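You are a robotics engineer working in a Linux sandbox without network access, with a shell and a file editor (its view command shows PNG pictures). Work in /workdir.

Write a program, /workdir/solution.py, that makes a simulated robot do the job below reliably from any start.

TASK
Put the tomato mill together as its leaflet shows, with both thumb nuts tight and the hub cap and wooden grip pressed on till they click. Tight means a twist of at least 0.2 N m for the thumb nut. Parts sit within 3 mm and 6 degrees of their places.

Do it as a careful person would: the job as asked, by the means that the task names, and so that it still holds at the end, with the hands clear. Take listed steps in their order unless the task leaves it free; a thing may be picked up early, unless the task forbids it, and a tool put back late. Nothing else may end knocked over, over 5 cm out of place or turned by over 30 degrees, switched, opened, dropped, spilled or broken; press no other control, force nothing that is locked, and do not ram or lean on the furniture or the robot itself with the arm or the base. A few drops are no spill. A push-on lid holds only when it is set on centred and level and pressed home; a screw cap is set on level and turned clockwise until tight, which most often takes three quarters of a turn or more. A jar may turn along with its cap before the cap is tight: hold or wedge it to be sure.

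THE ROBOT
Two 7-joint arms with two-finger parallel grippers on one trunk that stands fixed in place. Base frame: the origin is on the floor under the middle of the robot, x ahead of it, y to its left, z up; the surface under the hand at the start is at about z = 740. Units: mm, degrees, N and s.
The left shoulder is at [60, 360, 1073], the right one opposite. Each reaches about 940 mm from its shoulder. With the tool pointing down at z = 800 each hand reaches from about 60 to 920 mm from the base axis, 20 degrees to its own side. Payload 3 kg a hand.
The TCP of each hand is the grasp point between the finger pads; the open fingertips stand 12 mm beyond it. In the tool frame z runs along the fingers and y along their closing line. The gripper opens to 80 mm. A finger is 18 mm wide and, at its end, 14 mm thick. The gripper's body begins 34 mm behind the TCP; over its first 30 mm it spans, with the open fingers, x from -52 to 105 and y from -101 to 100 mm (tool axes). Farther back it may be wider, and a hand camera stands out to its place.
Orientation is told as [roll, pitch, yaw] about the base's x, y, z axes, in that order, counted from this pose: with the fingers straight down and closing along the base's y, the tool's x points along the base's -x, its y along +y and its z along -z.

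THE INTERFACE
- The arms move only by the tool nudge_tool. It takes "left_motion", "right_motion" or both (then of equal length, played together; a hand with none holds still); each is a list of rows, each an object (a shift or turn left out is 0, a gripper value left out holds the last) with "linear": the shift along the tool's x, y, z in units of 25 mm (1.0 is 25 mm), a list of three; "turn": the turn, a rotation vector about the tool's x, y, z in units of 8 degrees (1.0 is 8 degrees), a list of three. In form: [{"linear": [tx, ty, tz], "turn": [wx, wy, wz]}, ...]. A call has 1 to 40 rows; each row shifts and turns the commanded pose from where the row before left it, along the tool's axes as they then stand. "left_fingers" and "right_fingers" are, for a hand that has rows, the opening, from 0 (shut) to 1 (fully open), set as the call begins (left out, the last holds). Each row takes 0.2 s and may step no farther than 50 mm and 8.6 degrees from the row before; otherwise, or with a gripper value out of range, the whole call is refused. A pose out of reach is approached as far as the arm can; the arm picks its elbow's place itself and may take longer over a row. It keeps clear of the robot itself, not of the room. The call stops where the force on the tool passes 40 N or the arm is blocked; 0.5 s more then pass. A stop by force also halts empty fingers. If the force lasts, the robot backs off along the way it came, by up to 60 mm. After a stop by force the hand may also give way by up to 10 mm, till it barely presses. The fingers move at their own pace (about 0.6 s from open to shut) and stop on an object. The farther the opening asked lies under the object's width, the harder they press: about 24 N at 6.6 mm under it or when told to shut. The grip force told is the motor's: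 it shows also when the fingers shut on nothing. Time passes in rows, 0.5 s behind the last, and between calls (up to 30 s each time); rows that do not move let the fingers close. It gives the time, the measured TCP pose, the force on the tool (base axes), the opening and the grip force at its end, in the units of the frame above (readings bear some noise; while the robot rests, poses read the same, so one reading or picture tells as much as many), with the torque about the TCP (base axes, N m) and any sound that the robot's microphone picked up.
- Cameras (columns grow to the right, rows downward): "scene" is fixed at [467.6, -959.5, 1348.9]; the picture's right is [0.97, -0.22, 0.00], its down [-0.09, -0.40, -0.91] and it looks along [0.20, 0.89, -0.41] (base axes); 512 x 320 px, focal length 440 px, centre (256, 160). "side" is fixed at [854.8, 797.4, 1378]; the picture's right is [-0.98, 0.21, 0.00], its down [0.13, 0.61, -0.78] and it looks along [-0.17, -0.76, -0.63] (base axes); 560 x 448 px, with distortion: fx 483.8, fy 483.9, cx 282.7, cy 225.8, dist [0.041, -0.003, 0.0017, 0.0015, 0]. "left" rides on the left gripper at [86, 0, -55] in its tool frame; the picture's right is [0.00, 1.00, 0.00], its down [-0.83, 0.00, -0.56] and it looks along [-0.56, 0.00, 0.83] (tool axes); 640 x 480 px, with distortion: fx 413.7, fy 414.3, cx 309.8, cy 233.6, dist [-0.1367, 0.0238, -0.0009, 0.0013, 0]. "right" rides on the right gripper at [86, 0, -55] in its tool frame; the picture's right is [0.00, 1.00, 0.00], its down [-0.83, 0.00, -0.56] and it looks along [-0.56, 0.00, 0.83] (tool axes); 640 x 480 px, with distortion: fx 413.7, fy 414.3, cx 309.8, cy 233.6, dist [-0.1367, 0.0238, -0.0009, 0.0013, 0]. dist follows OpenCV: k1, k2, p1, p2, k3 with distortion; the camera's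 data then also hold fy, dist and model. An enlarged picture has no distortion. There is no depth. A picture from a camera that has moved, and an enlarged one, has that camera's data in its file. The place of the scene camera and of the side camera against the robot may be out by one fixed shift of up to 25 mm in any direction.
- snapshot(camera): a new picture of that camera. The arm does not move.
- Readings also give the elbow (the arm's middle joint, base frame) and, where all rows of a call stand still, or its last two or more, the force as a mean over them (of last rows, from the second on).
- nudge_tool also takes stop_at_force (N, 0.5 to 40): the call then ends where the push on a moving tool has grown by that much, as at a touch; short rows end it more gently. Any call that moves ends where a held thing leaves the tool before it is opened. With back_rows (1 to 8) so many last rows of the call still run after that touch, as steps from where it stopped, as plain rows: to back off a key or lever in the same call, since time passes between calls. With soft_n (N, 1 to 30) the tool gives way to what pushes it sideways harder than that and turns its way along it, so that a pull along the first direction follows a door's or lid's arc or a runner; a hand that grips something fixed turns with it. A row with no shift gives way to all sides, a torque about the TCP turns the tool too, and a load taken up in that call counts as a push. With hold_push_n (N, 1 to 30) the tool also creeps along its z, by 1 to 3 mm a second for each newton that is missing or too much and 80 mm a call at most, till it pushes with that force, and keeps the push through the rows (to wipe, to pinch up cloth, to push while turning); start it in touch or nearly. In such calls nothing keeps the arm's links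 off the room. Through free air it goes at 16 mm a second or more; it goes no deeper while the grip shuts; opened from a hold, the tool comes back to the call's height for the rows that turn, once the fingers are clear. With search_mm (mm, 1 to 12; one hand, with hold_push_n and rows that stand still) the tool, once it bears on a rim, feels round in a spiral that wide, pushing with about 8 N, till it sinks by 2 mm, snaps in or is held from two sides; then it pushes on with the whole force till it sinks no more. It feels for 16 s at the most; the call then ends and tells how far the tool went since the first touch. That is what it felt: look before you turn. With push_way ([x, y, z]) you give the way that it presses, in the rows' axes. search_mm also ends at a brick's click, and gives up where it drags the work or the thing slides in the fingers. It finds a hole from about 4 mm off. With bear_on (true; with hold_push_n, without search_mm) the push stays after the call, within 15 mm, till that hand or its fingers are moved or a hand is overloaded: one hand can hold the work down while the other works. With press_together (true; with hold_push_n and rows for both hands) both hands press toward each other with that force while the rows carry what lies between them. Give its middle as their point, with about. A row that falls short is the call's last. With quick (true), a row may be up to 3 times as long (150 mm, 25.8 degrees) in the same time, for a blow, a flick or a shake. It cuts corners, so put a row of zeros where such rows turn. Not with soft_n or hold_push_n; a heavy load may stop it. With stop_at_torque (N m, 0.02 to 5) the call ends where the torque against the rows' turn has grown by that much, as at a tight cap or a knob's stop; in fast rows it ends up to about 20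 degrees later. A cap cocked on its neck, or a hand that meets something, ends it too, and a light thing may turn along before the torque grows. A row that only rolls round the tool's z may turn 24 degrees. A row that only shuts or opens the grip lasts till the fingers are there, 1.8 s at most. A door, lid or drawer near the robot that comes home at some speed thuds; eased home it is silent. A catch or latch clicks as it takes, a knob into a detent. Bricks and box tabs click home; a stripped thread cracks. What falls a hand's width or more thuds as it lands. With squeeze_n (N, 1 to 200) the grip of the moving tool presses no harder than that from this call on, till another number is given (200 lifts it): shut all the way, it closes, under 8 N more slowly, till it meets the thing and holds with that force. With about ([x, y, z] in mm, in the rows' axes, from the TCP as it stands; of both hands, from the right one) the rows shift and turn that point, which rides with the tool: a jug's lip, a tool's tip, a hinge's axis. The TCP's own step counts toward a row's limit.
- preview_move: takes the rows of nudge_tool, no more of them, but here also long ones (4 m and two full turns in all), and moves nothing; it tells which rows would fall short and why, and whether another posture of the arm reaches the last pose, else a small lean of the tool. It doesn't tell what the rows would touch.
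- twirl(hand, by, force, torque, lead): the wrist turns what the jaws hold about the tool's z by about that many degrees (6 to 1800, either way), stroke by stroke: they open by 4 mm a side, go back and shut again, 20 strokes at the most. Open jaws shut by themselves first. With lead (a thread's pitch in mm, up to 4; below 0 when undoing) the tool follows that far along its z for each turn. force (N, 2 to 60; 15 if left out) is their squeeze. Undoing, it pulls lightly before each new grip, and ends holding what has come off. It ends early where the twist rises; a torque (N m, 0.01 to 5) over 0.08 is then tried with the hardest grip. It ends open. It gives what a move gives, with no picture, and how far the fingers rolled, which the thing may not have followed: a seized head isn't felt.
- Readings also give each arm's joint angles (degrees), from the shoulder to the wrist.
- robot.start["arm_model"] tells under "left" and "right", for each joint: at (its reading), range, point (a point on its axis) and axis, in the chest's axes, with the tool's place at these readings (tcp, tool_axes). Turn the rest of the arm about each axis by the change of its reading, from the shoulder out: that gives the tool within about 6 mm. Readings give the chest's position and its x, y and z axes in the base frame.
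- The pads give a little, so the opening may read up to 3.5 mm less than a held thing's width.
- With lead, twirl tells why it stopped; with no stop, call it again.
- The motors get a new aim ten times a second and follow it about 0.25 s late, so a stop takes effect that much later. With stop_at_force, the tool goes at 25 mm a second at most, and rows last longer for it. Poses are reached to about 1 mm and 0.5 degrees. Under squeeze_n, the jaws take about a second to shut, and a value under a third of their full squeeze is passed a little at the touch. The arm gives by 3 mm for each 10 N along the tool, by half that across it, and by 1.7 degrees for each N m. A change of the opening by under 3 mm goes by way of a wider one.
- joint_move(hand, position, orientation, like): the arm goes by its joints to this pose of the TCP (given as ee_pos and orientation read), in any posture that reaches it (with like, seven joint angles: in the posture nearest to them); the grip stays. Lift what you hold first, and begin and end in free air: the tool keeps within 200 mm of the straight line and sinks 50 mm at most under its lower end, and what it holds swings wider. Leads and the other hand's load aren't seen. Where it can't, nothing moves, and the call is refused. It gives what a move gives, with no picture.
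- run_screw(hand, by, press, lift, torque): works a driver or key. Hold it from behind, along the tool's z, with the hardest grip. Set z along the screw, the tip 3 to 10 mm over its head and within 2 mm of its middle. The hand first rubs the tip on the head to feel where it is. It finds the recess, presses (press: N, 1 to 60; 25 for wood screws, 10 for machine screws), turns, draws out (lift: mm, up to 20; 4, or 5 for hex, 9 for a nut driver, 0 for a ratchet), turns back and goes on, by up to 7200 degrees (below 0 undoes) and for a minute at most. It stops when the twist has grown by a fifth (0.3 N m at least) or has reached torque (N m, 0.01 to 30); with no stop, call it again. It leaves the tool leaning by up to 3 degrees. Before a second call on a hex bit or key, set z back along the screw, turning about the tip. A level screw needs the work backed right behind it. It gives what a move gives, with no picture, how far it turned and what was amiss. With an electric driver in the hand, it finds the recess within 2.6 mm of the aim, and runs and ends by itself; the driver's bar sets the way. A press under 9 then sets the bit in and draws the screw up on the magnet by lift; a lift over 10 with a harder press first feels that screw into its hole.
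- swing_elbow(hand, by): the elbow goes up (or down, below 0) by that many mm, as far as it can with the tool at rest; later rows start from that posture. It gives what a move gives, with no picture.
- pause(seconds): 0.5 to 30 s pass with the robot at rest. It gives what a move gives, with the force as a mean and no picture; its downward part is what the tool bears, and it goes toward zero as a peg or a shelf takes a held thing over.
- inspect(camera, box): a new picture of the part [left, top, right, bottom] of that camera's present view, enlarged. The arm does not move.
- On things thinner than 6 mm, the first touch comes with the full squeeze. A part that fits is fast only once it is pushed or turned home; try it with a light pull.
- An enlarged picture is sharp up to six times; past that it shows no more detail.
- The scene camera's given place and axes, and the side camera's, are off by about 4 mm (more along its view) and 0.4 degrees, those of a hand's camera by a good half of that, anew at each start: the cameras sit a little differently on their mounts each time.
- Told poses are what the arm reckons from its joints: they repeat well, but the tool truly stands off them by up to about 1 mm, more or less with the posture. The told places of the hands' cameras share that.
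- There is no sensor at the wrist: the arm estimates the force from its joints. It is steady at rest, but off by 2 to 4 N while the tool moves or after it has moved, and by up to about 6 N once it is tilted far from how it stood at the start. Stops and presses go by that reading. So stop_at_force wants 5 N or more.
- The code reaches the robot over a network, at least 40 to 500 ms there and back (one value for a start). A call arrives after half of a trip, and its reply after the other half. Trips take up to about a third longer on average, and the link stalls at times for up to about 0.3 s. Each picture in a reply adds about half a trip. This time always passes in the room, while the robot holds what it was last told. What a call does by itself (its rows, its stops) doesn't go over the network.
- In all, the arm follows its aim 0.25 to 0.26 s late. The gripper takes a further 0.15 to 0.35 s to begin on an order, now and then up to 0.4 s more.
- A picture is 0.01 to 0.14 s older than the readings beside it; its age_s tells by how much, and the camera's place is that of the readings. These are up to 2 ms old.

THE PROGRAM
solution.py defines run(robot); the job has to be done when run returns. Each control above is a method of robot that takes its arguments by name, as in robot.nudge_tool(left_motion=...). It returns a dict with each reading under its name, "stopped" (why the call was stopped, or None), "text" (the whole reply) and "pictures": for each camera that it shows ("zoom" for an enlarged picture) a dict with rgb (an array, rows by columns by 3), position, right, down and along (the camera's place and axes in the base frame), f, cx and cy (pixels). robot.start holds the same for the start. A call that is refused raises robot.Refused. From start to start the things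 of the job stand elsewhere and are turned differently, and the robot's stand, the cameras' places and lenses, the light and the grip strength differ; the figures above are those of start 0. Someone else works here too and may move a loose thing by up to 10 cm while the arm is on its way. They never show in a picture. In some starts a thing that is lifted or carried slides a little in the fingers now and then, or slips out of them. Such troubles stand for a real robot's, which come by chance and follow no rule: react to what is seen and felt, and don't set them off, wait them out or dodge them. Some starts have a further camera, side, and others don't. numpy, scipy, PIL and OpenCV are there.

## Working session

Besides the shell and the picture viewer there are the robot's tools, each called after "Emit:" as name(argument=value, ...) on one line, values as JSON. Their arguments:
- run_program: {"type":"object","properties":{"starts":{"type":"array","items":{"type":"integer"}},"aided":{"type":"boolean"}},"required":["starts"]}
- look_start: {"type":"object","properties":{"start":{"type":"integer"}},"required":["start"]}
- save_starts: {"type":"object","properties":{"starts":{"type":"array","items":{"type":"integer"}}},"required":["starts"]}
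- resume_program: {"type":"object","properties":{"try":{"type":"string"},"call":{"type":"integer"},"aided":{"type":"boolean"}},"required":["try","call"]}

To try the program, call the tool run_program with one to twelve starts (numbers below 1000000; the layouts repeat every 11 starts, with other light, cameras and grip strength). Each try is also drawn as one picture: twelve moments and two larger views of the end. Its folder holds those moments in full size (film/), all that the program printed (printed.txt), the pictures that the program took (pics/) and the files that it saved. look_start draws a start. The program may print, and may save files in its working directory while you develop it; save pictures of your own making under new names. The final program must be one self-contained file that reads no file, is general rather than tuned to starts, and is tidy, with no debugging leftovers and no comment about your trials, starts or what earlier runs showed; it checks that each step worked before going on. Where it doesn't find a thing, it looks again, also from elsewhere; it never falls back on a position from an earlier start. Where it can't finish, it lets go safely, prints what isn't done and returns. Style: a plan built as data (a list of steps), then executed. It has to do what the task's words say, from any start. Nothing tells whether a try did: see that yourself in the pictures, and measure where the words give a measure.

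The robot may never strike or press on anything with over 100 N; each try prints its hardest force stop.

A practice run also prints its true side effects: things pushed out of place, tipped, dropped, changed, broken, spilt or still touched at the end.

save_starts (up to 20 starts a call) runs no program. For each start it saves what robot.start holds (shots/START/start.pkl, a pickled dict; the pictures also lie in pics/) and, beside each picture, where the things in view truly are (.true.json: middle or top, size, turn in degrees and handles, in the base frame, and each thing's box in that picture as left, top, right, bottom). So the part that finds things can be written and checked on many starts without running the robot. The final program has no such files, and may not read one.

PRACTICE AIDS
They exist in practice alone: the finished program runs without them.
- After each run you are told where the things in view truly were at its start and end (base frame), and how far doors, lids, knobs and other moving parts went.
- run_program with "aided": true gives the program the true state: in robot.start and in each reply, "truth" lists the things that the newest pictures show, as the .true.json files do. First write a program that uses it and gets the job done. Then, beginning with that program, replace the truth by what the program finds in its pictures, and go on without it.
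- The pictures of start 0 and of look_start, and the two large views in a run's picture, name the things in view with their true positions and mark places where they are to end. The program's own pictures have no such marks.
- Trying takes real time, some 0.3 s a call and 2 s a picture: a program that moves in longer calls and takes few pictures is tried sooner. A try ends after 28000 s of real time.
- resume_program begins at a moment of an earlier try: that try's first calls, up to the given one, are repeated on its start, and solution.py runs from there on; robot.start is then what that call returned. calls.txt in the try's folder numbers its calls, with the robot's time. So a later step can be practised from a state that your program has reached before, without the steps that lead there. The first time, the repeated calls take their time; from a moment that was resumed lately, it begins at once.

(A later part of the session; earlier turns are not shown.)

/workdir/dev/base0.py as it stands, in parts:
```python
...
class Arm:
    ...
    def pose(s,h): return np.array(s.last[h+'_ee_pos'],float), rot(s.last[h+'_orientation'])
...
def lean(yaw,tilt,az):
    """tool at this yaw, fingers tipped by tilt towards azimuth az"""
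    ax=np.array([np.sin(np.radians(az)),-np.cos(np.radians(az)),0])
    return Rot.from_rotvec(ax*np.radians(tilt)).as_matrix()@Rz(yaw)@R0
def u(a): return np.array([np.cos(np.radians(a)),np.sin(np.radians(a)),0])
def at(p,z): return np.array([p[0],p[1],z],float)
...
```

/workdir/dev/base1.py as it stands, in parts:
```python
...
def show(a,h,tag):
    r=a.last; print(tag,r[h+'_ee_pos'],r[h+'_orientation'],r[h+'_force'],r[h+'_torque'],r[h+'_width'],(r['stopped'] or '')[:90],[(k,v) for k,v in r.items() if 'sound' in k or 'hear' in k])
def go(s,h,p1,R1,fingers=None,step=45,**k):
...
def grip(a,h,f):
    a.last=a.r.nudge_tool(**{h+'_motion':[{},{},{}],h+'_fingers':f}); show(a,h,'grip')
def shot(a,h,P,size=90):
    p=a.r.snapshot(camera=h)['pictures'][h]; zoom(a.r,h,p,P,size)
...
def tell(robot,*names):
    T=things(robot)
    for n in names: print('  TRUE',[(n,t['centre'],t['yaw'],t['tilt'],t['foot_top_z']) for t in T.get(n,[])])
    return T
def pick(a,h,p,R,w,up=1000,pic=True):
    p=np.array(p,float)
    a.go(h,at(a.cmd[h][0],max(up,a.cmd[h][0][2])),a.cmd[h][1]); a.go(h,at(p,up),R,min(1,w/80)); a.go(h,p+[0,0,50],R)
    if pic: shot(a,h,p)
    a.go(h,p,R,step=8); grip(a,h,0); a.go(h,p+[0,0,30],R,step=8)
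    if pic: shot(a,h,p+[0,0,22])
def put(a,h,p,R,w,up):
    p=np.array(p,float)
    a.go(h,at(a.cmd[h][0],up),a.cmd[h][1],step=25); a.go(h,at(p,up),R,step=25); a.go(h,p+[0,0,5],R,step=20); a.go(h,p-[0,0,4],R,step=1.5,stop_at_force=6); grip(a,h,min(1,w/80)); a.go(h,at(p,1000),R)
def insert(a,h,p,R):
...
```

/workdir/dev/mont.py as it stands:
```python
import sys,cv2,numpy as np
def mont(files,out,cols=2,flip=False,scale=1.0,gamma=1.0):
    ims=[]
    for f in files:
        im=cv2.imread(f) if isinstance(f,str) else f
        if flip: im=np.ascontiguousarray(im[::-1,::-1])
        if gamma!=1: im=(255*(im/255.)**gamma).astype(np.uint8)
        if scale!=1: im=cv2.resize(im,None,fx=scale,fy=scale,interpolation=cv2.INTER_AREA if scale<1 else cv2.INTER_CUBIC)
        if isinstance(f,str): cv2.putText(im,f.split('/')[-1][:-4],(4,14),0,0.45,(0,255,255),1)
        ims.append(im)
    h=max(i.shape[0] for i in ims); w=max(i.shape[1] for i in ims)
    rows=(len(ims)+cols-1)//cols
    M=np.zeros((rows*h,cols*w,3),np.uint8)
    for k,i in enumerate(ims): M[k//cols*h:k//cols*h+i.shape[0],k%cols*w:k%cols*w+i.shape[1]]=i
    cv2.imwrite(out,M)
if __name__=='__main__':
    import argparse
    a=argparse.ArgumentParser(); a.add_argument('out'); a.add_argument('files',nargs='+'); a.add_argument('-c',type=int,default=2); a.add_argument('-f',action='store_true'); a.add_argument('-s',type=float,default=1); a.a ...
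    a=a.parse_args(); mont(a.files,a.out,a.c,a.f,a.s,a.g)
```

Emit:
resume_program(try="011_start0", call=107, aided=true)

```text
start 0: the program ran to its end; ended at 307 s after 115 calls; force stops 0; side effects: ml spindle on the floor; picture: runs/012_start0/film.png
truly, at the start (base frame, mm): mill stand middle [819.0, 119.0, 828.0], turned -89.0 degrees; catch cup middle [705.0, 332.0, 766.0], turned -82.0 degrees; mill bowl middle [860.0, 332.0, 765.0], turned -90.0 degrees; sieve disc middle [878.0, -37.0, 750.0], turned -85.0 degrees; paddle spindle middle [768.0, -77.0, 791.0], turned -83.0 degrees; steel spring middle [789.0, -148.0, 760.0], turned -71.0 degrees; bridge bar middle [700.0, 154.0, 746.0], turned -98.0 degrees; spacer sleeve middle [580.0, 129.0, 751.0], turned -86.0 degrees; spacer sleeve middle [604.0, 188.0, 751.0], turned -55.0 degrees; crank arm middle [672.0, -78.0, 754.0], turned -56.0 degrees; thumb nut middle [628.0, 68.0, 747.0], turned -33.0 degrees; thumb nut middle [709.0, 14.0, 747.0], turned -19.0 degrees; hub cap middle [719.0, -163.0, 747.0], turned -124.0 degrees; wooden grip middle [876.0, -149.0, 758.0], turned -91.0 degrees; drying rod middle [810.0, -222.0, 758.0], turned -90.0 degrees; drying rod middle [810.0, -249.0, 758.0], turned -90.0 degrees
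truly, at the end (base frame, mm): mill stand middle [767.0, 135.0, 828.0], turned -91.0 degrees; catch cup middle [766.0, 135.0, 784.0], turned -93.0 degrees; mill bowl middle [767.0, 135.0, 843.0], turned -91.0 degrees; sieve disc middle [766.0, 135.0, 831.0], turned -93.0 degrees; paddle spindle middle [522.0, 48.0, 16.0], turned -103.0 degrees; steel spring middle [789.0, -148.0, 760.0], turned -71.0 degrees; bridge bar middle [576.0, 330.0, 746.0], turned -90.0 degrees; spacer sleeve middle [580.0, 129.0, 751.0], turned -86.0 degrees; spacer sleeve middle [604.0, 188.0, 751.0], turned -55.0 degrees; crank arm middle [672.0, -78.0, 754.0], turned -56.0 degrees; thumb nut middle [628.0, 68.0, 747.0], turned -33.0 degrees; thumb nut middle [709.0, 14.0, 747.0], turned -19.0 degrees; hub cap middle [719.0, -163.0, 747.0], turned -124.0 degrees; wooden grip middle [561.0, -224.0, 758.0], turned -91.0 degrees; mill leaflet middle [1054.0, 85.0, 873.0], turned -89.0 degrees; notched rail middle [650.0, -530.0, 751.0], turned -90.0 degrees
he  []
grip [561.7, -224.6, 767.0] [-0.1, 25.0, -166.1] [1.0, -0.9, -2.6] [-0.08, -0.23, 0.19] 49.9  []
grip [876.0, -38.4, 760.0] [0.0, 38.0, -159.2] [-0.1, -2.8, -0.4] [0.11, -0.01, 0.26] 11.0  []
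STOP [637.2, -149.1, 760.2] [0.1, 38.1, -170.1] [0.8, -2.0, -1.1] [0.09, -0.04, 0.34] 11.0 stopped in row 6 (right hand): the force on the tool changed by as much as was asked; the  []
grip [637.1, -150.1, 760.2] [0.1, 38.1, -170.1] [-0.2, -3.1, -1.9] [0.19, -0.09, 0.33] 36.0  []
  TRUE [('sieve disc', [639.0, -149.0, 750.0], -96.0, 0, [740.0, 761.0])]
  TRUE [('paddle spindle', [571.0, 14.0, 791.0], -89.0, 0, [740.0, 842.0])]
  TRUE [('wooden grip', [561.0, -224.0, 758.0], -91.0, 0, [740.0, 776.0])]
grip [639.3, -149.1, 761.4] [0.0, 0.0, -45.0] [-1.9, -1.1, 0.6] [0.07, -0.32, -0.02] 11.0  []
STOP [767.7, 134.8, 842.4] [-0.1, 0.0, -45.0] [-1.8, 0.2, 1.1] [-0.03, -0.36, 0.07] 11.0 stopped in row 8 (left hand): the force on the tool changed by as much as was asked; the c []
path [767.3, 134.2, 842.2] [0.0, -0.2, -45.1] [-0.7, -1.1, 4.2] [0.01, -0.26, -0.03] 11.0  []
STOP [766.7, 134.4, 842.3] [0.0, 0.0, -45.0] [-2.0, -1.7, 0.5] [0.19, -0.38, -0.01] 11.0 stopped in row 3 (left hand): the force on the tool changed by as much as was asked; the c []
path [766.8, 135.2, 841.3] [0.0, -0.1, -45.1] [-2.0, -0.3, 5.3] [-0.06, -0.36, 0.01] 11.0  []
STOP [766.6, 135.4, 841.3] [0.0, -0.1, -45.0] [-2.2, 0.9, 1.7] [-0.13, -0.42, 0.0] 11.0 stopped in row 3 (left hand): the force on the tool changed by as much as was asked; the c []
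path [766.5, 134.8, 840.9] [0.0, -0.1, -45.1] [-0.1, -1.5, 5.4] [0.14, -0.23, 0.0] 11.0  []
path [766.1, 135.2, 839.9] [0.0, -0.2, -45.0] [-0.9, -0.7, 5.0] [0.01, -0.29, -0.05] 11.0  []
grip [766.0, 135.2, 839.9] [-0.1, -0.1, -45.0] [-2.5, 0.1, 0.6] [0.02, -0.33, -0.09] 32.0  []
  TRUE [('sieve disc', [766.0, 135.0, 831.0], -93.0, 0, [821.0, 842.0])]
  TRUE [('paddle spindle', [571.0, 14.0, 791.0], -89.0, 0, [740.0, 842.0])]
grip [574.6, 10.4, 813.5] [0.2, 0.0, -0.1] [-1.1, -0.3, 1.8] [0.03, -0.22, -0.01] 13.7  []
STOP [574.1, 10.8, 967.0] [0.1, -0.1, -0.1] [-3.2, 0.6, -0.4] [0.08, -0.29, -0.01] 0.0 stopped in row 7 (left hand): the held thing left the tool; the commanded pose is now the  [('heard', 'thud, thud')]
grip [766.4, 134.0, 892.9] [0.2, 0.0, -0.1] [-2.7, 0.6, -0.5] [-0.05, -0.35, 0.1] 40.0  []
  TRUE [('sieve disc', [766.0, 135.0, 831.0], -93.0, 0, [821.0, 842.0])]
  TRUE [('paddle spindle', [522.0, 48.0, 16.0], -103.0, 103, [-37.0, 69.0])]
```

```bash
cd /workdir; cut -c1-220 runs/012_start0/printed.txt | head -22; tail -1 runs/012_start0/calls.txt
```

```text
grip [707.5, 135.6, 864.7] [-23.8, 0.2, 89.4] [-1.1, 0.7, 1.4] [0.04, -0.15, -0.11] 28.3  []
  TRUE [('mill bowl', [766.0, 135.0, 843.0], -91.0, 0, [818.0, 868.0])]
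grip [772.1, -76.5, 814.1] [0.1, 0.0, 6.9] [0.3, -2.1, -0.9] [0.03, 0.02, -0.06] 13.7  []
STOP [574.7, 10.4, 814.1] [0.0, 0.2, -0.1] [-1.2, -1.7, 0.2] [-0.04, 0.11, 0.16] 13.7 stopped in row 6 (right hand): the force on the tool changed by as much as was asked; the  []
grip [574.6, 10.5, 814.1] [0.0, 0.2, -0.1] [-2.1, -1.2, -0.6] [-0.07, -0.14, 0.04] 39.8  []
grip [876.6, -149.8, 766.8] [-0.1, 25.0, -166.1] [0.3, -2.0, -0.9] [-0.2, -0.11, 0.37] 23.8  []
STOP [562.1, -224.7, 767.0] [-0.1, 25.0, -166.1] [1.2, -1.1, 0.2] [-0.13, 0.15, 0.23] 23.8 stopped in row 6 (right hand): the force on the tool changed by as much as was asked; the  []
grip [561.7, -224.6, 767.0] [-0.1, 25.0, -166.1] [1.0, -0.9, -2.6] [-0.08, -0.23, 0.19] 49.9  []
grip [876.0, -38.4, 760.0] [0.0, 38.0, -159.2] [-0.1, -2.8, -0.4] [0.11, -0.01, 0.26] 11.0  []
STOP [637.2, -149.1, 760.2] [0.1, 38.1, -170.1] [0.8, -2.0, -1.1] [0.09, -0.04, 0.34] 11.0 stopped in row 6 (right hand): the force on the tool changed by as much as was asked; the  []
grip [637.1, -150.1, 760.2] [0.1, 38.1, -170.1] [-0.2, -3.1, -1.9] [0.19, -0.09, 0.33] 36.0  []
  TRUE [('sieve disc', [639.0, -149.0, 750.0], -96.0, 0, [740.0, 761.0])]
  TRUE [('paddle spindle', [571.0, 14.0, 791.0], -89.0, 0, [740.0, 842.0])]
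  TRUE [('wooden grip', [561.0, -224.0, 758.0], -91.0, 0, [740.0, 776.0])]
grip [639.3, -149.1, 761.4] [0.0, 0.0, -45.0] [-1.9, -1.1, 0.6] [0.07, -0.32, -0.02] 11.0  []
STOP [767.7, 134.8, 842.4] [-0.1, 0.0, -45.0] [-1.8, 0.2, 1.1] [-0.03, -0.36, 0.07] 11.0 stopped in row 8 (left hand): the force on the tool changed by as much as was asked; the c []
path [767.3, 134.2, 842.2] [0.0, -0.2, -45.1] [-0.7, -1.1, 4.2] [0.01, -0.26, -0.03] 11.0  []
STOP [766.7, 134.4, 842.3] [0.0, 0.0, -45.0] [-2.0, -1.7, 0.5] [0.19, -0.38, -0.01] 11.0 stopped in row 3 (left hand): the force on the tool changed by as much as was asked; the c []
path [766.8, 135.2, 841.3] [0.0, -0.1, -45.1] [-2.0, -0.3, 5.3] [-0.06, -0.36, 0.01] 11.0  []
STOP [766.6, 135.4, 841.3] [0.0, -0.1, -45.0] [-2.2, 0.9, 1.7] [-0.13, -0.42, 0.0] 11.0 stopped in row 3 (left hand): the force on the tool changed by as much as was asked; the c []
path [766.5, 134.8, 840.9] [0.0, -0.1, -45.1] [-0.1, -1.5, 5.4] [0.14, -0.23, 0.0] 11.0  []
path [766.1, 135.2, 839.9] [0.0, -0.2, -45.0] [-0.9, -0.7, 5.0] [0.01, -0.29, -0.05] 11.0  []
222 307.3 s snapshot
```

```bash
cd /workdir; ls runs/012_start0/pics | grep png | tail -42 | tr '\n' ' '; sed -n '186,222p' runs/012_start0/calls.txt | tr '\n' ';'
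```

```text
138_side.png 139_scene.png 144_right.png 145_zoom.png 150_right.png 151_zoom.png 165_right.png 166_zoom.png 170_right.png 171_zoom.png 183_right.png 184_zoom.png 188_right.png 189_zoom.png 200_side.png 201_scene.png 205_left.png 206_zoom.png 210_left.png 211_zoom.png 216_left.png 217_zoom.png 231_left.png 232_zoom.png 234_side.png 235_scene.png 239_left.png 240_zoom.png 244_left.png 245_zoom.png 250_left.png 251_zoom.png 255_left.png 256_zoom.png 258_side.png 259_scene.png 186 261.4 s nudge_tool;187 262.8 s nudge_tool;188 266.2 s nudge_tool;189 267.6 s nudge_tool;190 271.0 s nudge_tool;191 272.1 s nudge_tool;192 275.5 s nudge_tool;193 277.9 s nudge_tool;194 279.5 s nudge_tool;195 279.6 s snapshot;196 279.8 s inspect;197 281.1 s nudge_tool;198 281.2 s snapshot;199 281.3 s snapshot;200 282.2 s nudge_tool;201 284.0 s nudge_tool;202 285.4 s nudge_tool;203 285.5 s snapshot;204 285.7 s inspect;205 287.8 s nudge_tool;206 289.4 s nudge_tool;207 290.8 s nudge_tool;208 290.9 s snapshot;209 291.1 s inspect;210 293.1 s nudge_tool;211 295.9 s nudge_tool;212 297.7 s nudge_tool;213 297.8 s snapshot;214 298.0 s inspect;215 302.5 s nudge_tool;216 304.1 s nudge_tool;217 305.9 s nudge_tool;218 306.0 s snapshot;219 306.2 s inspect;220 307.1 s nudge_tool;221 307.1 s snapshot;222 307.3 s snapshot;
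```

View /workdir/runs/012_start0/film.png

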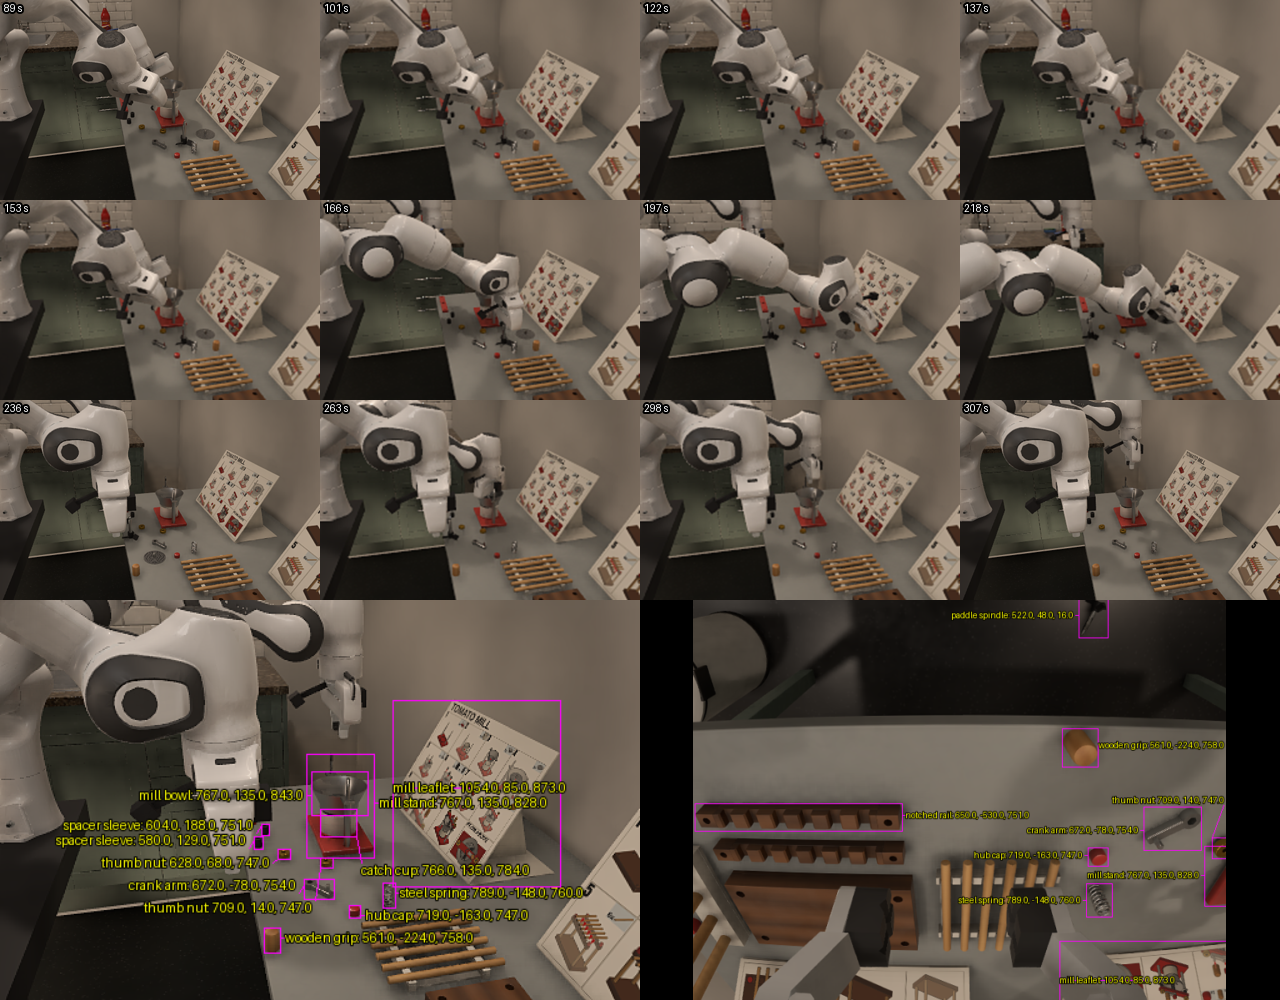

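```bash
cd /workdir; P=runs/012_start0/pics; python3 dev/mont.py v/a.png $P/240_zoom.png $P/245_zoom.png $P/244_left.png $P/211_zoom.png $P/217_zoom.png $P/232_zoom.png $P/184_zoom.png $P/189_zoom.png $P/151_zoom.png -c 3 -f -s 0.66 -g 0.8
```

```text
(no output)
```

View /workdir/v/a.png

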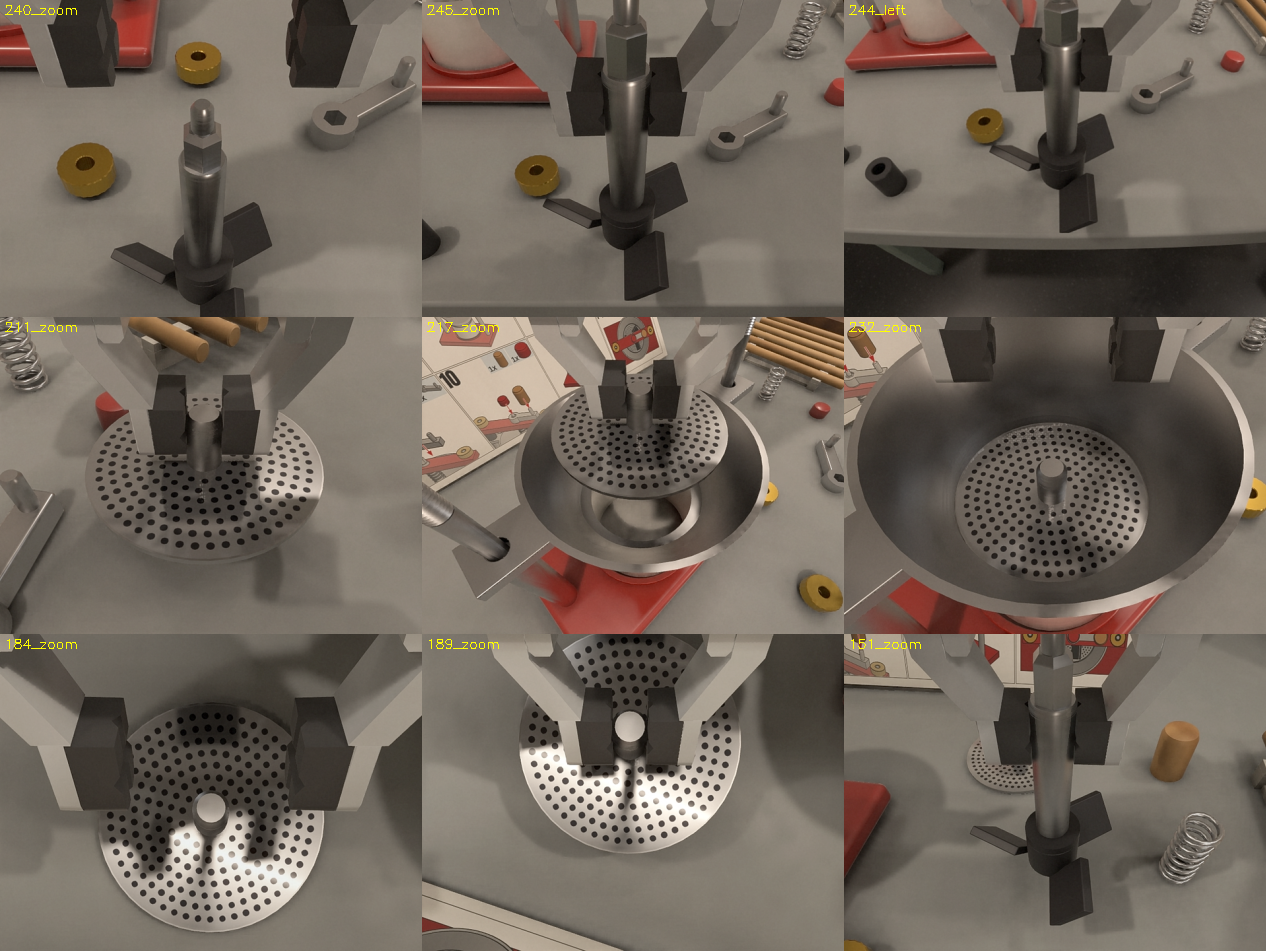

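```bash
cd /workdir; cat > dev/t1.py <<'EOF'
def run(robot):
    r=robot.pause(seconds=0.5); robot.start=r
    a=Arm(robot); L='left'; Rr='right'
    a.cmd[L]=(np.array([575,10,844.]),lean(0,0,0)); a.cmd[Rr]=(np.array([500,-350,1000.]),lean(0,0,0))
    R=lean(0,0,0); c=[766.3,135]
    a.go(L,[645,135,848],R,step=15); a.go(L,[645,135,955],R,step=15)
    if a.last['left_width']<5:
        tell(robot,'paddle spindle'); a.go(L,[600,135,1000],R,1); robot.snapshot(camera=L); return
    a.go(L,at(c,955),R,step=15); a.go(L,at(c,930),R,step=15); shot(a,L,at(c,860),150)
    insert(a,L,at(c,898),R); grip(a,L,0.5); a.go(L,at(c,970),R,step=15); shot(a,L,at(c,900),120); a.go(L,at(c,1000),R)
    T=tell(robot,'sieve disc','paddle spindle')
EOF
cat dev/base0.py dev/base1.py dev/t1.py > solution.py
```

```text
(no output)
```

Emit:
resume_program(try="012_start0", call=209, aided=true)

```text
start 0: the program ran to its end; ended at 326 s after 22 calls; force stops 0; side effects: none; picture: runs/013_start0/film.png
truly, at the start (base frame, mm): mill stand middle [819.0, 119.0, 828.0], turned -89.0 degrees; catch cup middle [705.0, 332.0, 766.0], turned -82.0 degrees; mill bowl middle [860.0, 332.0, 765.0], turned -90.0 degrees; sieve disc middle [878.0, -37.0, 750.0], turned -85.0 degrees; paddle spindle middle [768.0, -77.0, 791.0], turned -83.0 degrees; steel spring middle [789.0, -148.0, 760.0], turned -71.0 degrees; bridge bar middle [700.0, 154.0, 746.0], turned -98.0 degrees; spacer sleeve middle [580.0, 129.0, 751.0], turned -86.0 degrees; spacer sleeve middle [604.0, 188.0, 751.0], turned -55.0 degrees; crank arm middle [672.0, -78.0, 754.0], turned -56.0 degrees; thumb nut middle [628.0, 68.0, 747.0], turned -33.0 degrees; thumb nut middle [709.0, 14.0, 747.0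], turned -19.0 degrees; hub cap middle [719.0, -163.0, 747.0], turned -124.0 degrees; wooden grip middle [876.0, -149.0, 758.0], turned -91.0 degrees; drying rod middle [810.0, -222.0, 758.0], turned -90.0 degrees; drying rod middle [810.0, -249.0, 758.0], turned -90.0 degrees
truly, at the end (base frame, mm): mill stand middle [767.0, 135.0, 828.0], turned -91.0 degrees; catch cup middle [766.0, 135.0, 784.0], turned -93.0 degrees; mill bowl middle [767.0, 135.0, 843.0], turned -91.0 degrees; sieve disc middle [767.0, 135.0, 831.0], turned -107.0 degrees; paddle spindle middle [764.0, 138.0, 875.0], turned -89.0 degrees; steel spring middle [789.0, -148.0, 760.0], turned -71.0 degrees; bridge bar middle [576.0, 330.0, 746.0], turned -90.0 degrees; spacer sleeve middle [580.0, 129.0, 751.0], turned -86.0 degrees; spacer sleeve middle [604.0, 188.0, 751.0], turned -55.0 degrees; crank arm middle [672.0, -78.0, 754.0], turned -56.0 degrees; thumb nut middle [628.0, 68.0, 747.0], turned -33.0 degrees; thumb nut middle [709.0, 14.0, 747.0], turned -19.0 degrees; hub cap middle [719.0, -163.0, 747.0], turned -124.0 degrees; wooden grip middle [561.0, -224.0, 758.0], turned -91.0 degrees; mill leaflet middle [1054.0, 85.0, 873.0], turned -89.0 degrees; notched rail middle [650.0, -530.0, 751.0], turned -90.0 degrees
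path [766.1, 135.1, 900.3] [0.1, -0.3, -0.1] [-2.0, -1.0, -0.8] [0.11, -0.28, -0.06] 13.3  []
path [766.3, 134.8, 900.7] [0.1, -0.2, -0.1] [-0.4, -1.1, 1.0] [0.11, -0.1, 0.0] 13.3  []
path [766.3, 135.2, 901.2] [0.1, -0.3, -0.1] [-1.2, -1.1, 0.4] [0.09, -0.2, -0.01] 13.3  []
path [766.2, 135.0, 901.6] [0.1, -0.3, -0.1] [-2.3, 1.2, -0.5] [-0.09, -0.37, 0.02] 13.3  []
grip [766.1, 135.1, 901.6] [0.1, -0.3, -0.1] [-2.5, 1.4, 0.1] [-0.08, -0.36, 0.01] 40.3  []
  TRUE [('sieve disc', [767.0, 135.0, 831.0], -107.0, 0, [821.0, 842.0])]
  TRUE [('paddle spindle', [764.0, 138.0, 875.0], -89.0, 0, [824.0, 926.0])]
```

```bash
cd /workdir; cut -c1-260 runs/013_start0/printed.txt; tail -24 runs/013_start0/calls.txt | tr '\n' ';'
```

```text
path [766.1, 135.1, 900.3] [0.1, -0.3, -0.1] [-2.0, -1.0, -0.8] [0.11, -0.28, -0.06] 13.3  []
path [766.3, 134.8, 900.7] [0.1, -0.2, -0.1] [-0.4, -1.1, 1.0] [0.11, -0.1, 0.0] 13.3  []
path [766.3, 135.2, 901.2] [0.1, -0.3, -0.1] [-1.2, -1.1, 0.4] [0.09, -0.2, -0.01] 13.3  []
path [766.2, 135.0, 901.6] [0.1, -0.3, -0.1] [-2.3, 1.2, -0.5] [-0.09, -0.37, 0.02] 13.3  []
grip [766.1, 135.1, 901.6] [0.1, -0.3, -0.1] [-2.5, 1.4, 0.1] [-0.08, -0.36, 0.01] 40.3  []
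  TRUE [('sieve disc', [767.0, 135.0, 831.0], -107.0, 0, [821.0, 842.0])]
  TRUE [('paddle spindle', [764.0, 138.0, 875.0], -89.0, 0, [824.0, 926.0])]
208 291.0 s snapshot;209 291.1 s inspect;210 292.3 s pause;211 294.9 s nudge_tool;212 297.1 s nudge_tool;213 299.6 s nudge_tool;214 300.6 s nudge_tool;215 300.7 s snapshot;216 300.8 s inspect;217 305.1 s nudge_tool;218 308.5 s nudge_tool;219 309.5 s nudge_tool;220 312.9 s nudge_tool;221 313.7 s nudge_tool;222 317.1 s nudge_tool;223 318.1 s nudge_tool;224 321.5 s nudge_tool;225 323.1 s nudge_tool;226 324.8 s nudge_tool;227 324.9 s snapshot;228 325.0 s inspect;229 326.1 s nudge_tool;230 326.2 s snapshot;231 326.3 s snapshot;
```

```bash
cd /workdir; for f in $(ls runs/013_start0/pics/*left.json | tail -4); do echo $f $(cut -c1-60 $f); done; P=runs/013_start0/pics; python3 dev/mont.py v/a.png $(ls $P/*.png | tail -6 | head -4) -c 2 -f -s 0.8 -g 0.8
```

```text
runs/013_start0/pics/254_left.json {"position": [679.9, 136.1, 986.7], "right": [0.0006, 1.0, 0
runs/013_start0/pics/268_left.json {"position": [679.8, 136.4, 1027.8], "right": [0.0006, 1.0,
```

View /workdir/v/a.png

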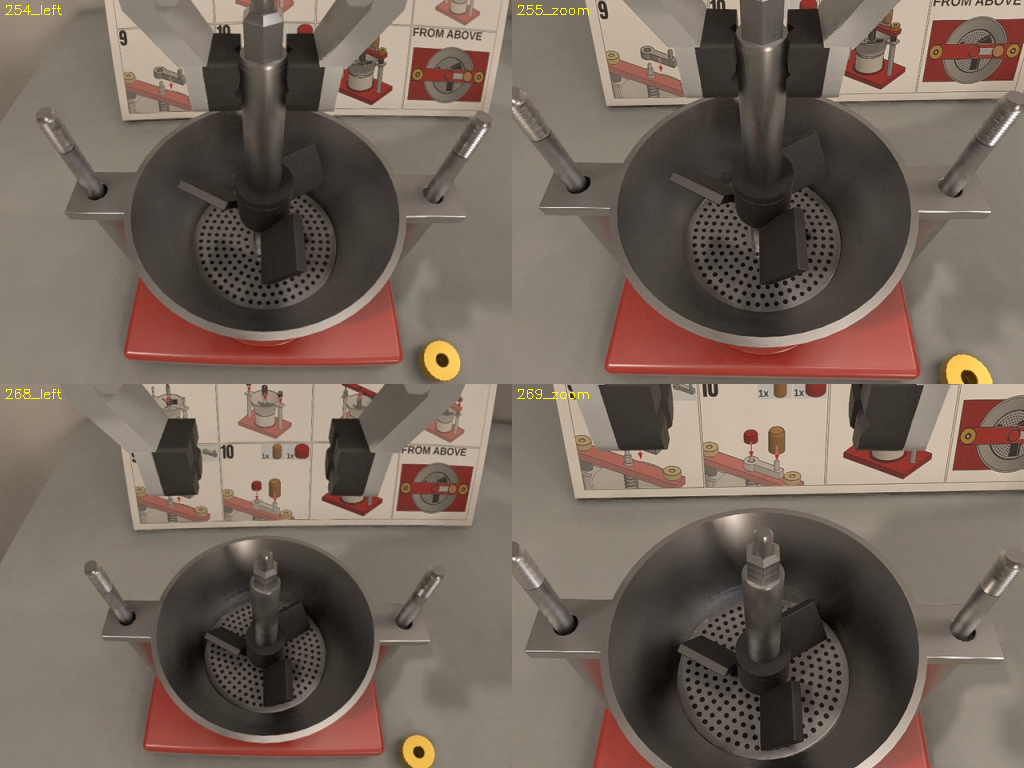

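```bash
cd /workdir; cat >> dev/base1.py <<'EOF'
def go(s,h,p1,R1,fingers=None,step=45,**k):
    p0=s.cmd[h][0]; p1=np.array(p1,float)
    rows=s.rows(h,p1,R1,step)
    for i in range(0,len(rows),40):
        a={h+'_motion':rows[i:i+40]}
        if fingers is not None: a[h+'_fingers']=fingers
        s.last=s.r.nudge_tool(**a,**k)
        if s.last['stopped']: break
    m=s.pose(h)[0]
    if s.last['stopped']:
        d=(p1-p0)/np.linalg.norm(p1-p0); s.cmd[h]=(p0+d*((m-p0)@d),R1); show(s,h,'STOP')
    else:
        e=m-p1; s.cmd[h]=(p1,R1)
        if not k and np.abs(e).max()>1.2: print('drift',np.round(e,1)); s.cmd[h]=(p1+e*(np.abs(e)>1.2),R1)
Arm.go=go
def fine(a,h,p,R):
    a.go(h,p,R,step=10); a.go(h,np.array(p)-[0,0,0.01],R); show(a,h,'fine %s'%np.round(p,1))
def carry(a,h,c,R,up,via=None):
    via=[645,135] if via is None else via
    a.go(h,at(via,a.cmd[h][0][2]),R,step=20); a.go(h,at(via,up),R,step=20); a.go(h,at(c,up),R,step=20)
def resume(robot):
    robot.start=robot.pause(seconds=0.5); return Arm(robot)
EOF
cat > dev/t1.py <<'EOF'
def run(robot):
    a=resume(robot); L='left'; Rr='right'
    R=lean(0,0,0); c=np.array([766.8,135.2,0]); ax=u(-91)
    a.go(L,[600,300,1000],R)
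    pick(a,Rr,[789,-148,779],R,45); put(a,Rr,[610,-100,779],R,45,810)
    pick(a,Rr,[719,-163,754.5],R,45); put(a,Rr,[620,-30,754.5],R,45,800)
    a.go(Rr,[560,-200,1000],lean(50,0,0)); a.go(Rr,[560,-110,930],lean(55,35,55))
    for s,k in (([580,129],1),([604,188],-1)):
        pick(a,L,at(s,762),R,45); p=c+78*k*ax
        carry(a,L,p,R,955); fine(a,L,at(p,944),R); shot(a,L,at(p,920),70); shot(a,Rr,at(p,920),70)
        insert(a,L,at(p,890),R); grip(a,L,0.45); a.go(L,at(p,1000),R)
    tell(robot,'spacer sleeve','steel spring','hub cap')
    a.go(Rr,[500,-300,1000],R)
    pick(a,L,[610,-100,781],R,45)
    carry(a,L,c,R,985); fine(a,L,at(c,972),R); shot(a,L,at(c,935),90)
    insert(a,L,at(c,900),R); grip(a,L,0.45); a.go(L,at(c,1000),R)
    T=tell(robot,'steel spring','bridge bar')
    b=T['bridge bar'][0]; R=lean(b['yaw'],0,0); pick(a,L,at(b['centre'],754),R,55); R=lean(-91,0,0)
    carry(a,L,c,R,960,[640,200]); fine(a,L,at(c,946),R); shot(a,L,at(c,925),150)
    insert(a,L,at(c,904),R); grip(a,L,0.6); a.go(L,at(c,1000),R); shot(a,L,at(c,900),200)
    T=tell(robot,'steel spring','bridge bar','paddle spindle','thumb nut')
    R=lean(0,0,0); pick(a,L,[628,68,755],R,50); p=c-78*ax
    carry(a,L,p,R,950); fine(a,L,at(p,935),R); shot(a,L,at(p,918),70)
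    a.go(L,at(p,915),R,step=1.5,stop_at_force=6); tell(robot,'thumb nut')
EOF
cat dev/base0.py dev/base1.py dev/t1.py > solution.py
```

```text
(no output)
```

Emit:
resume_program(try="013_start0", call=229, aided=true)

```text
start 0: the program ran to its end; ended at 561 s after 171 calls; force stops 0; side effects: ml nut0 is still touched; picture: runs/014_start0/film.png
truly, at the start (base frame, mm): mill stand middle [819.0, 119.0, 828.0], turned -89.0 degrees; catch cup middle [705.0, 332.0, 766.0], turned -82.0 degrees; mill bowl middle [860.0, 332.0, 765.0], turned -90.0 degrees; sieve disc middle [878.0, -37.0, 750.0], turned -85.0 degrees; paddle spindle middle [768.0, -77.0, 791.0], turned -83.0 degrees; steel spring middle [789.0, -148.0, 760.0], turned -71.0 degrees; bridge bar middle [700.0, 154.0, 746.0], turned -98.0 degrees; spacer sleeve middle [580.0, 129.0, 751.0], turned -86.0 degrees; spacer sleeve middle [604.0, 188.0, 751.0], turned -55.0 degrees; crank arm middle [672.0, -78.0, 754.0], turned -56.0 degrees; thumb nut middle [628.0, 68.0, 747.0], turned -33.0 degrees; thumb nut middle [709.0, 14.0, 747.0], turned -19.0 degrees; hub cap middle [719.0, -163.0, 747.0], turned -124.0 degrees; wooden grip middle [876.0, -149.0, 758.0], turned -91.0 degrees; drying rod middle [810.0, -222.0, 758.0], turned -90.0 degrees; drying rod middle [810.0, -249.0, 758.0], turned -90.0 degrees
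truly, at the end (base frame, mm): mill stand middle [766.0, 135.0, 828.0], turned -90.0 degrees; catch cup middle [767.0, 135.0, 784.0], turned -94.0 degrees; mill bowl middle [766.0, 134.0, 843.0], turned -90.0 degrees; sieve disc middle [767.0, 134.0, 831.0], turned -107.0 degrees; paddle spindle middle [765.0, 138.0, 875.0], turned -89.0 degrees; steel spring middle [767.0, 134.0, 869.0], turned -73.0 degrees; bridge bar middle [766.0, 134.0, 895.0], turned -90.0 degrees; spacer sleeve middle [603.0, 148.0, 750.0], turned -125.0 degrees; spacer sleeve middle [766.0, 213.0, 879.0], turned -50.0 degrees; crank arm middle [672.0, -78.0, 754.0], turned -56.0 degrees; thumb nut middle [766.0, 213.0, 916.0], turned -35.0 degrees; thumb nut middle [709.0, 14.0, 747.0], turned -19.0 degrees; hub cap middle [621.0, -29.0, 747.0], turned -124.0 degrees; wooden grip middle [561.0, -224.0, 758.0], turned -91.0 degrees; mill leaflet middle [1054.0, 85.0, 873.0], turned -89.0 degrees; notched rail middle [650.0, -530.0, 751.0], turned -90.0 degrees
8.0, 889.0])]
  TRUE [('bridge bar', [576.0, 330.0, 746.0], -90.0, 0, [740.0, 752.0])]
drift [0.  0.9 1.4]
grip [576.1, 331.0, 753.6] [-0.1, 0.1, -90.0] [-2.8, -1.6, 1.9] [0.03, -0.35, -0.1] 27.9  []
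drift [-0.1  1.4 -0.5]
drift [-2.4  3.6 -2.3]
drift [ 2.7 -4.4  1.6]
fine [766.8 135.2 946. ] [766.5, 135.5, 946.5] [0.0, 0.0, -91.0] [-1.2, -0.9, -0.9] [0.14, -0.2, 0.07] 27.9  []
STOP [766.4, 135.4, 924.7] [-0.1, 0.4, -90.8] [-2.1, -1.0, -1.1] [0.13, -0.33, 0.02] 27.9 stopped in row 12 (left hand): the force on the tool changed by as much as was asked; the  []
path [766.2, 135.7, 922.4] [-0.2, 0.1, -91.1] [-5.2, -0.7, 0.6] [0.29, -0.49, 0.0] 27.9  []
STOP [766.8, 135.5, 920.7] [-0.1, 0.1, -91.0] [-2.0, -0.4, 0.8] [0.1, -0.38, -0.07] 27.9 stopped in row 5 (left hand): the force on the tool changed by as much as was asked; the c []
path [767.6, 135.4, 920.8] [0.1, 0.1, -90.9] [-3.8, 1.9, 3.6] [-0.14, -0.47, 0.0] 27.9  []
STOP [767.7, 135.4, 920.8] [-0.1, 0.1, -91.0] [-2.9, -0.7, 0.6] [-0.01, -0.45, 0.02] 27.9 stopped in row 4 (left hand): the force on the tool changed by as much as was asked; the c []
path [767.8, 135.4, 920.9] [0.1, 0.1, -90.8] [-3.6, 2.1, 4.4] [-0.03, -0.31, -0.01] 27.9  []
STOP [767.4, 135.4, 920.9] [-0.1, 0.1, -91.0] [-3.2, -0.7, -0.6] [0.14, -0.38, -0.07] 27.9 stopped in row 3 (left hand): the force on the tool changed by as much as was asked; the c []
path [767.9, 135.1, 919.4] [0.0, 0.3, -91.0] [0.9, 1.1, 1.4] [0.16, -0.31, 0.01] 27.9  []
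grip [767.8, 135.2, 919.4] [-0.1, 0.3, -90.9] [-2.2, -0.5, 0.1] [0.07, -0.36, -0.05] 47.9  []
  TRUE [('steel spring', [768.0, 134.0, 869.0], -72.0, 0, [848.0, 889.0])]
  TRUE [('bridge bar', [768.0, 134.0, 911.0], -91.0, 8, [893.0, 930.0])]
  TRUE [('paddle spindle', [765.0, 137.0, 875.0], -89.0, 0, [824.0, 927.0])]
  TRUE [('thumb nut', [628.0, 68.0, 747.0], -33.0, 0, [740.0, 754.0]), ('thumb nut', [709.0, 14.0, 747.0], -19.0, 0, [740.0, 754.0])]
grip [627.8, 68.1, 755.2] [0.0, -0.1, -0.2] [-2.8, -0.6, 0.9] [0.05, -0.42, 0.03] 26.3  []
drift [2.3 0.4 7.6]
drift [-2.2  0.1 -7.8]
fine [768.2 213.2 935. ] [766.0, 213.3, 927.2] [0.0, 0.0, -0.2] [-2.4, 0.2, -1.7] [-0.07, -0.27, -0.03] 26.3  []
STOP [765.9, 212.8, 923.4] [-0.1, 0.0, -0.2] [-2.3, -1.5, 1.9] [0.07, -0.26, 0.02] 26.3 stopped in row 5 (left hand): the force on the tool changed by as much as was asked; the c []
  TRUE [('thumb nut', [766.0, 213.0, 916.0], -35.0, 0, [909.0, 923.0]), ('thumb nut', [709.0, 14.0, 747.0], -19.0, 0, [740.0, 754.0])]
```

```bash
cd /workdir; cut -c1-200 runs/014_start0/printed.txt | sed 's/stopped in row//; s/the force on the tool changed.*//' | head -50; tail -1 runs/014_start0/calls.txt
```

```text
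grip [788.6, -147.9, 779.2] [0.0, 0.1, -0.3] [-0.2, -3.5, -1.0] [0.32, -0.02, 0.16] 20.2  []
STOP [610.0, -98.9, 779.0] [0.0, 0.1, -0.3] [-1.6, -2.5, -1.8] [0.27, -0.16, -0.01] 20.0  6 (right hand): 
grip [610.0, -98.9, 779.0] [0.0, 0.1, -0.3] [-1.2, -2.6, -2.0] [0.29, -0.09, 0.03] 45.0  []
grip [718.7, -163.0, 754.9] [-0.1, 0.0, -0.1] [-1.0, -1.6, -2.5] [0.16, -0.19, 0.21] 20.0  []
STOP [620.2, -29.5, 754.5] [-0.1, 0.0, -0.1] [-1.1, -1.5, -1.2] [-0.02, -0.18, 0.02] 20.0  6 (right hand): 
grip [620.2, -29.5, 754.4] [-0.1, 0.0, -0.1] [-1.4, -1.6, -1.4] [0.12, -0.17, -0.03] 45.0  []
drift [-0.9 -1.3 -0.2]
drift [-1.4  0.7  0.2]
drift [0.2 1.5 0.3]
grip [580.1, 130.5, 762.3] [0.1, 0.1, -0.1] [-1.3, 1.2, 1.0] [-0.06, -0.21, -0.07] 18.2  []
STOP [645.2, 135.1, 793.0] [0.0, 0.0, -0.1] [-1.3, 0.9, 1.1] [-0.12, -0.27, 0.01] 0.0  2 (left hand): the held thing left the tool; the commanded pose is now the  []
drift [-0.6 -1.1 -1.3]
fine [765.4  57.2 944. ] [764.5, 56.3, 944.3] [0.1, 0.1, -0.1] [-1.7, -0.1, 2.1] [-0.06, -0.28, 0.02] 0.0  []
STOP [764.7, 56.3, 928.0] [0.1, 0.1, -0.1] [-2.5, -0.1, 0.9] [0.02, -0.39, 0.11] 0.0  11 (left hand): 
path [765.1, 54.9, 928.0] [0.0, -0.1, -0.2] [1.4, -0.7, 5.8] [-0.05, -0.15, -0.03] 0.0  []
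STOP [764.9, 54.9, 928.0] [-0.1, -0.2, -0.2] [-0.4, -0.6, 1.8] [0.04, -0.22, -0.04] 0.0  3 (left hand): 
path [765.0, 54.9, 928.0] [-0.1, -0.1, -0.2] [-0.2, -1.0, 6.6] [0.01, -0.33, -0.02] 0.0  []
STOP [764.8, 55.1, 928.0] [-0.2, -0.2, -0.2] [-0.7, -0.5, 2.0] [-0.03, -0.23, -0.02] 0.0  3 (left hand): 
path [765.2, 54.3, 927.8] [-0.2, -0.2, -0.2] [1.4, -2.6, 4.6] [-0.1, -0.26, -0.07] 0.0  []
STOP [765.1, 54.5, 927.8] [-0.2, -0.2, -0.2] [-1.7, -0.9, 1.5] [-0.1, -0.26, -0.07] 0.0  3 (left hand): 
path [765.4, 53.5, 927.7] [-0.1, -0.1, -0.1] [-0.2, -1.6, 5.3] [-0.19, -0.43, -0.05] 0.0  []
grip [765.4, 53.5, 927.7] [-0.1, -0.1, -0.1] [-2.4, 0.1, 0.6] [0.01, -0.35, -0.04] 36.0  []
drift [-1.  -1.2 -0.2]
drift [0.2 2.2 7.1]
grip [602.8, 188.7, 763.3] [-0.1, 0.3, 0.0] [-1.4, 0.3, 3.5] [-0.16, -0.28, 0.04] 18.2  []
drift [-1.  -1.1 -6.8]
drift [-1.4 -1.4 -0.4]
fine [768.2 213.2 944. ] [769.1, 213.5, 944.5] [-0.1, 0.0, 0.0] [-1.3, 1.0, 1.3] [0.02, -0.21, -0.01] 18.2  []
STOP [768.7, 213.4, 938.4] [-0.1, 0.0, 0.0] [-3.0, 0.5, 0.2] [-0.01, -0.37, 0.02] 18.2  6 (left hand): 
path [769.2, 213.0, 935.4] [-0.1, 0.0, 0.0] [-2.8, 0.8, 0.5] [-0.02, -0.23, -0.12] 18.2  []
STOP [768.3, 213.1, 915.7] [-0.1, 0.0, 0.0] [-3.5, -0.9, 0.0] [0.18, -0.48, -0.05] 18.2  12 (left hand): 
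path [768.5, 213.2, 912.2] [-0.1, 0.1, -0.1] [-5.3, 1.8, -0.2] [-0.04, -0.29, -0.04] 18.2  []
STOP [768.4, 212.8, 903.4] [-0.1, 0.0, 0.0] [-2.4, 1.3, -0.3] [-0.08, -0.42, -0.05] 18.2  7 (left hand): 
path [769.0, 212.9, 899.8] [-0.1, 0.0, 0.0] [-3.8, 1.4, 0.0] [-0.1, -0.43, -0.01] 17.8  []
STOP [769.1, 213.1, 891.5] [-0.2, 0.0, 0.0] [-2.4, 0.6, 1.3] [-0.15, -0.28, 0.0] 17.8  6 (left hand): 
grip [769.1, 213.0, 892.0] [0.1, -0.1, 0.0] [-1.9, 1.2, 1.7] [-0.25, -0.26, 0.0] 35.8  []
  TRUE [('spacer sleeve', [603.0, 148.0, 750.0], -125.0, 90, [738.0, 761.0]), ('spacer sleeve', [768.0, 213.0, 879.0], -47.0, 0, [868.0, 890.0])]
  TRUE [('steel spring', [610.0, -99.0, 760.0], -72.0, 0, [740.0, 781.0])]
  TRUE [('hub cap', [621.0, -29.0, 747.0], -124.0, 0, [740.0, 754.0])]
drift [-0.4  1.3  0.6]
grip [609.6, -99.2, 781.5] [0.1, 0.0, 0.0] [-2.1, 0.8, 0.6] [-0.05, -0.36, 0.1] 20.0  []
fine [766.8 135.2 972. ] [767.7, 135.5, 971.8] [0.1, 0.0, 0.0] [-2.5, 0.3, 0.6] [0.0, -0.38, -0.02] 19.8  []
STOP [767.3, 135.7, 948.8] [0.1, 0.0, 0.0] [-2.7, 0.4, 0.2] [-0.03, -0.34, 0.03] 19.8  15 (left hand): 
path [767.4, 135.7, 946.2] [0.1, 0.0, 0.0] [-2.7, 0.7, 0.5] [-0.05, -0.41, -0.06] 19.8  []
grip [767.0, 135.6, 896.0] [0.1, 0.0, 0.0] [-3.6, 0.2, 0.8] [0.07, -0.41, -0.06] 35.8  []
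drift [ 0.1  0.8 -1.7]
  TRUE [('steel spring', [766.0, 136.0, 868.0], -74.0, 0, [848.0, 889.0])]
  TRUE [('bridge bar', [576.0, 330.0, 746.0], -90.0, 0, [740.0, 752.0])]
drift [0.  0.9 1.4]
grip [576.1, 331.0, 753.6] [-0.1, 0.1, -90.0] [-2.8, -1.6, 1.9] [0.03, -0.35, -0.1] 27.9  []
400 560.6 s snapshot
```

```bash
cd /workdir; sed -i 's/np.abs(e).max()>1.2/np.abs(e).max()>1.8/; s/e\*(np.abs(e)>1.2)/e*(np.abs(e)>1.8)/' dev/base1.py; cat > dev/t1.py <<'EOF'
def extra(r): print('   ',[l for l in r['text'].split('\n') if not l.startswith(('left_','right_','chest','time'))][:6])
def run(robot):
    a=resume(robot); L='left'; Rr='right'
    R=lean(0,0,0); c=np.array([766.2,134.6,0]); ax=u(-90.3)
    for k in range(4):
        a.last=robot.twirl(hand=L,by=1800,force=15,torque=0.3,lead=1.25); show(a,L,'twirl %.0f'%a.last['time_s']); extra(a.last); tell(robot,'thumb nut')
        if 'twist' in a.last['text'] or 'torque ' in (a.last['stopped'] or ''): break
    a.cmd[L]=a.pose(L); a.go(L,a.cmd[L][0]+[0,0,60],a.cmd[L][1]); a.go(L,[700,135,1000],R)
    T=tell(robot,'bridge bar','crank arm','paddle spindle')
    k=T['crank arm'][0]; hub=at(k['centre'],755)-22*u(k['yaw']); R=lean(k['yaw'],0,0)
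    pick(a,L,hub,R,50); R=lean(-90,0,0)
    carry(a,L,c,R,960); fine(a,L,at(c,946),R); shot(a,L,at(c,928),80)
    insert(a,L,at(c,920),R); grip(a,L,0.5); a.go(L,at(c,980),R); shot(a,L,at(c,920),130)
    T=tell(robot,'crank arm','paddle spindle')
EOF
cat dev/base0.py dev/base1.py dev/t1.py > solution.py
```

```text
(no output)
```

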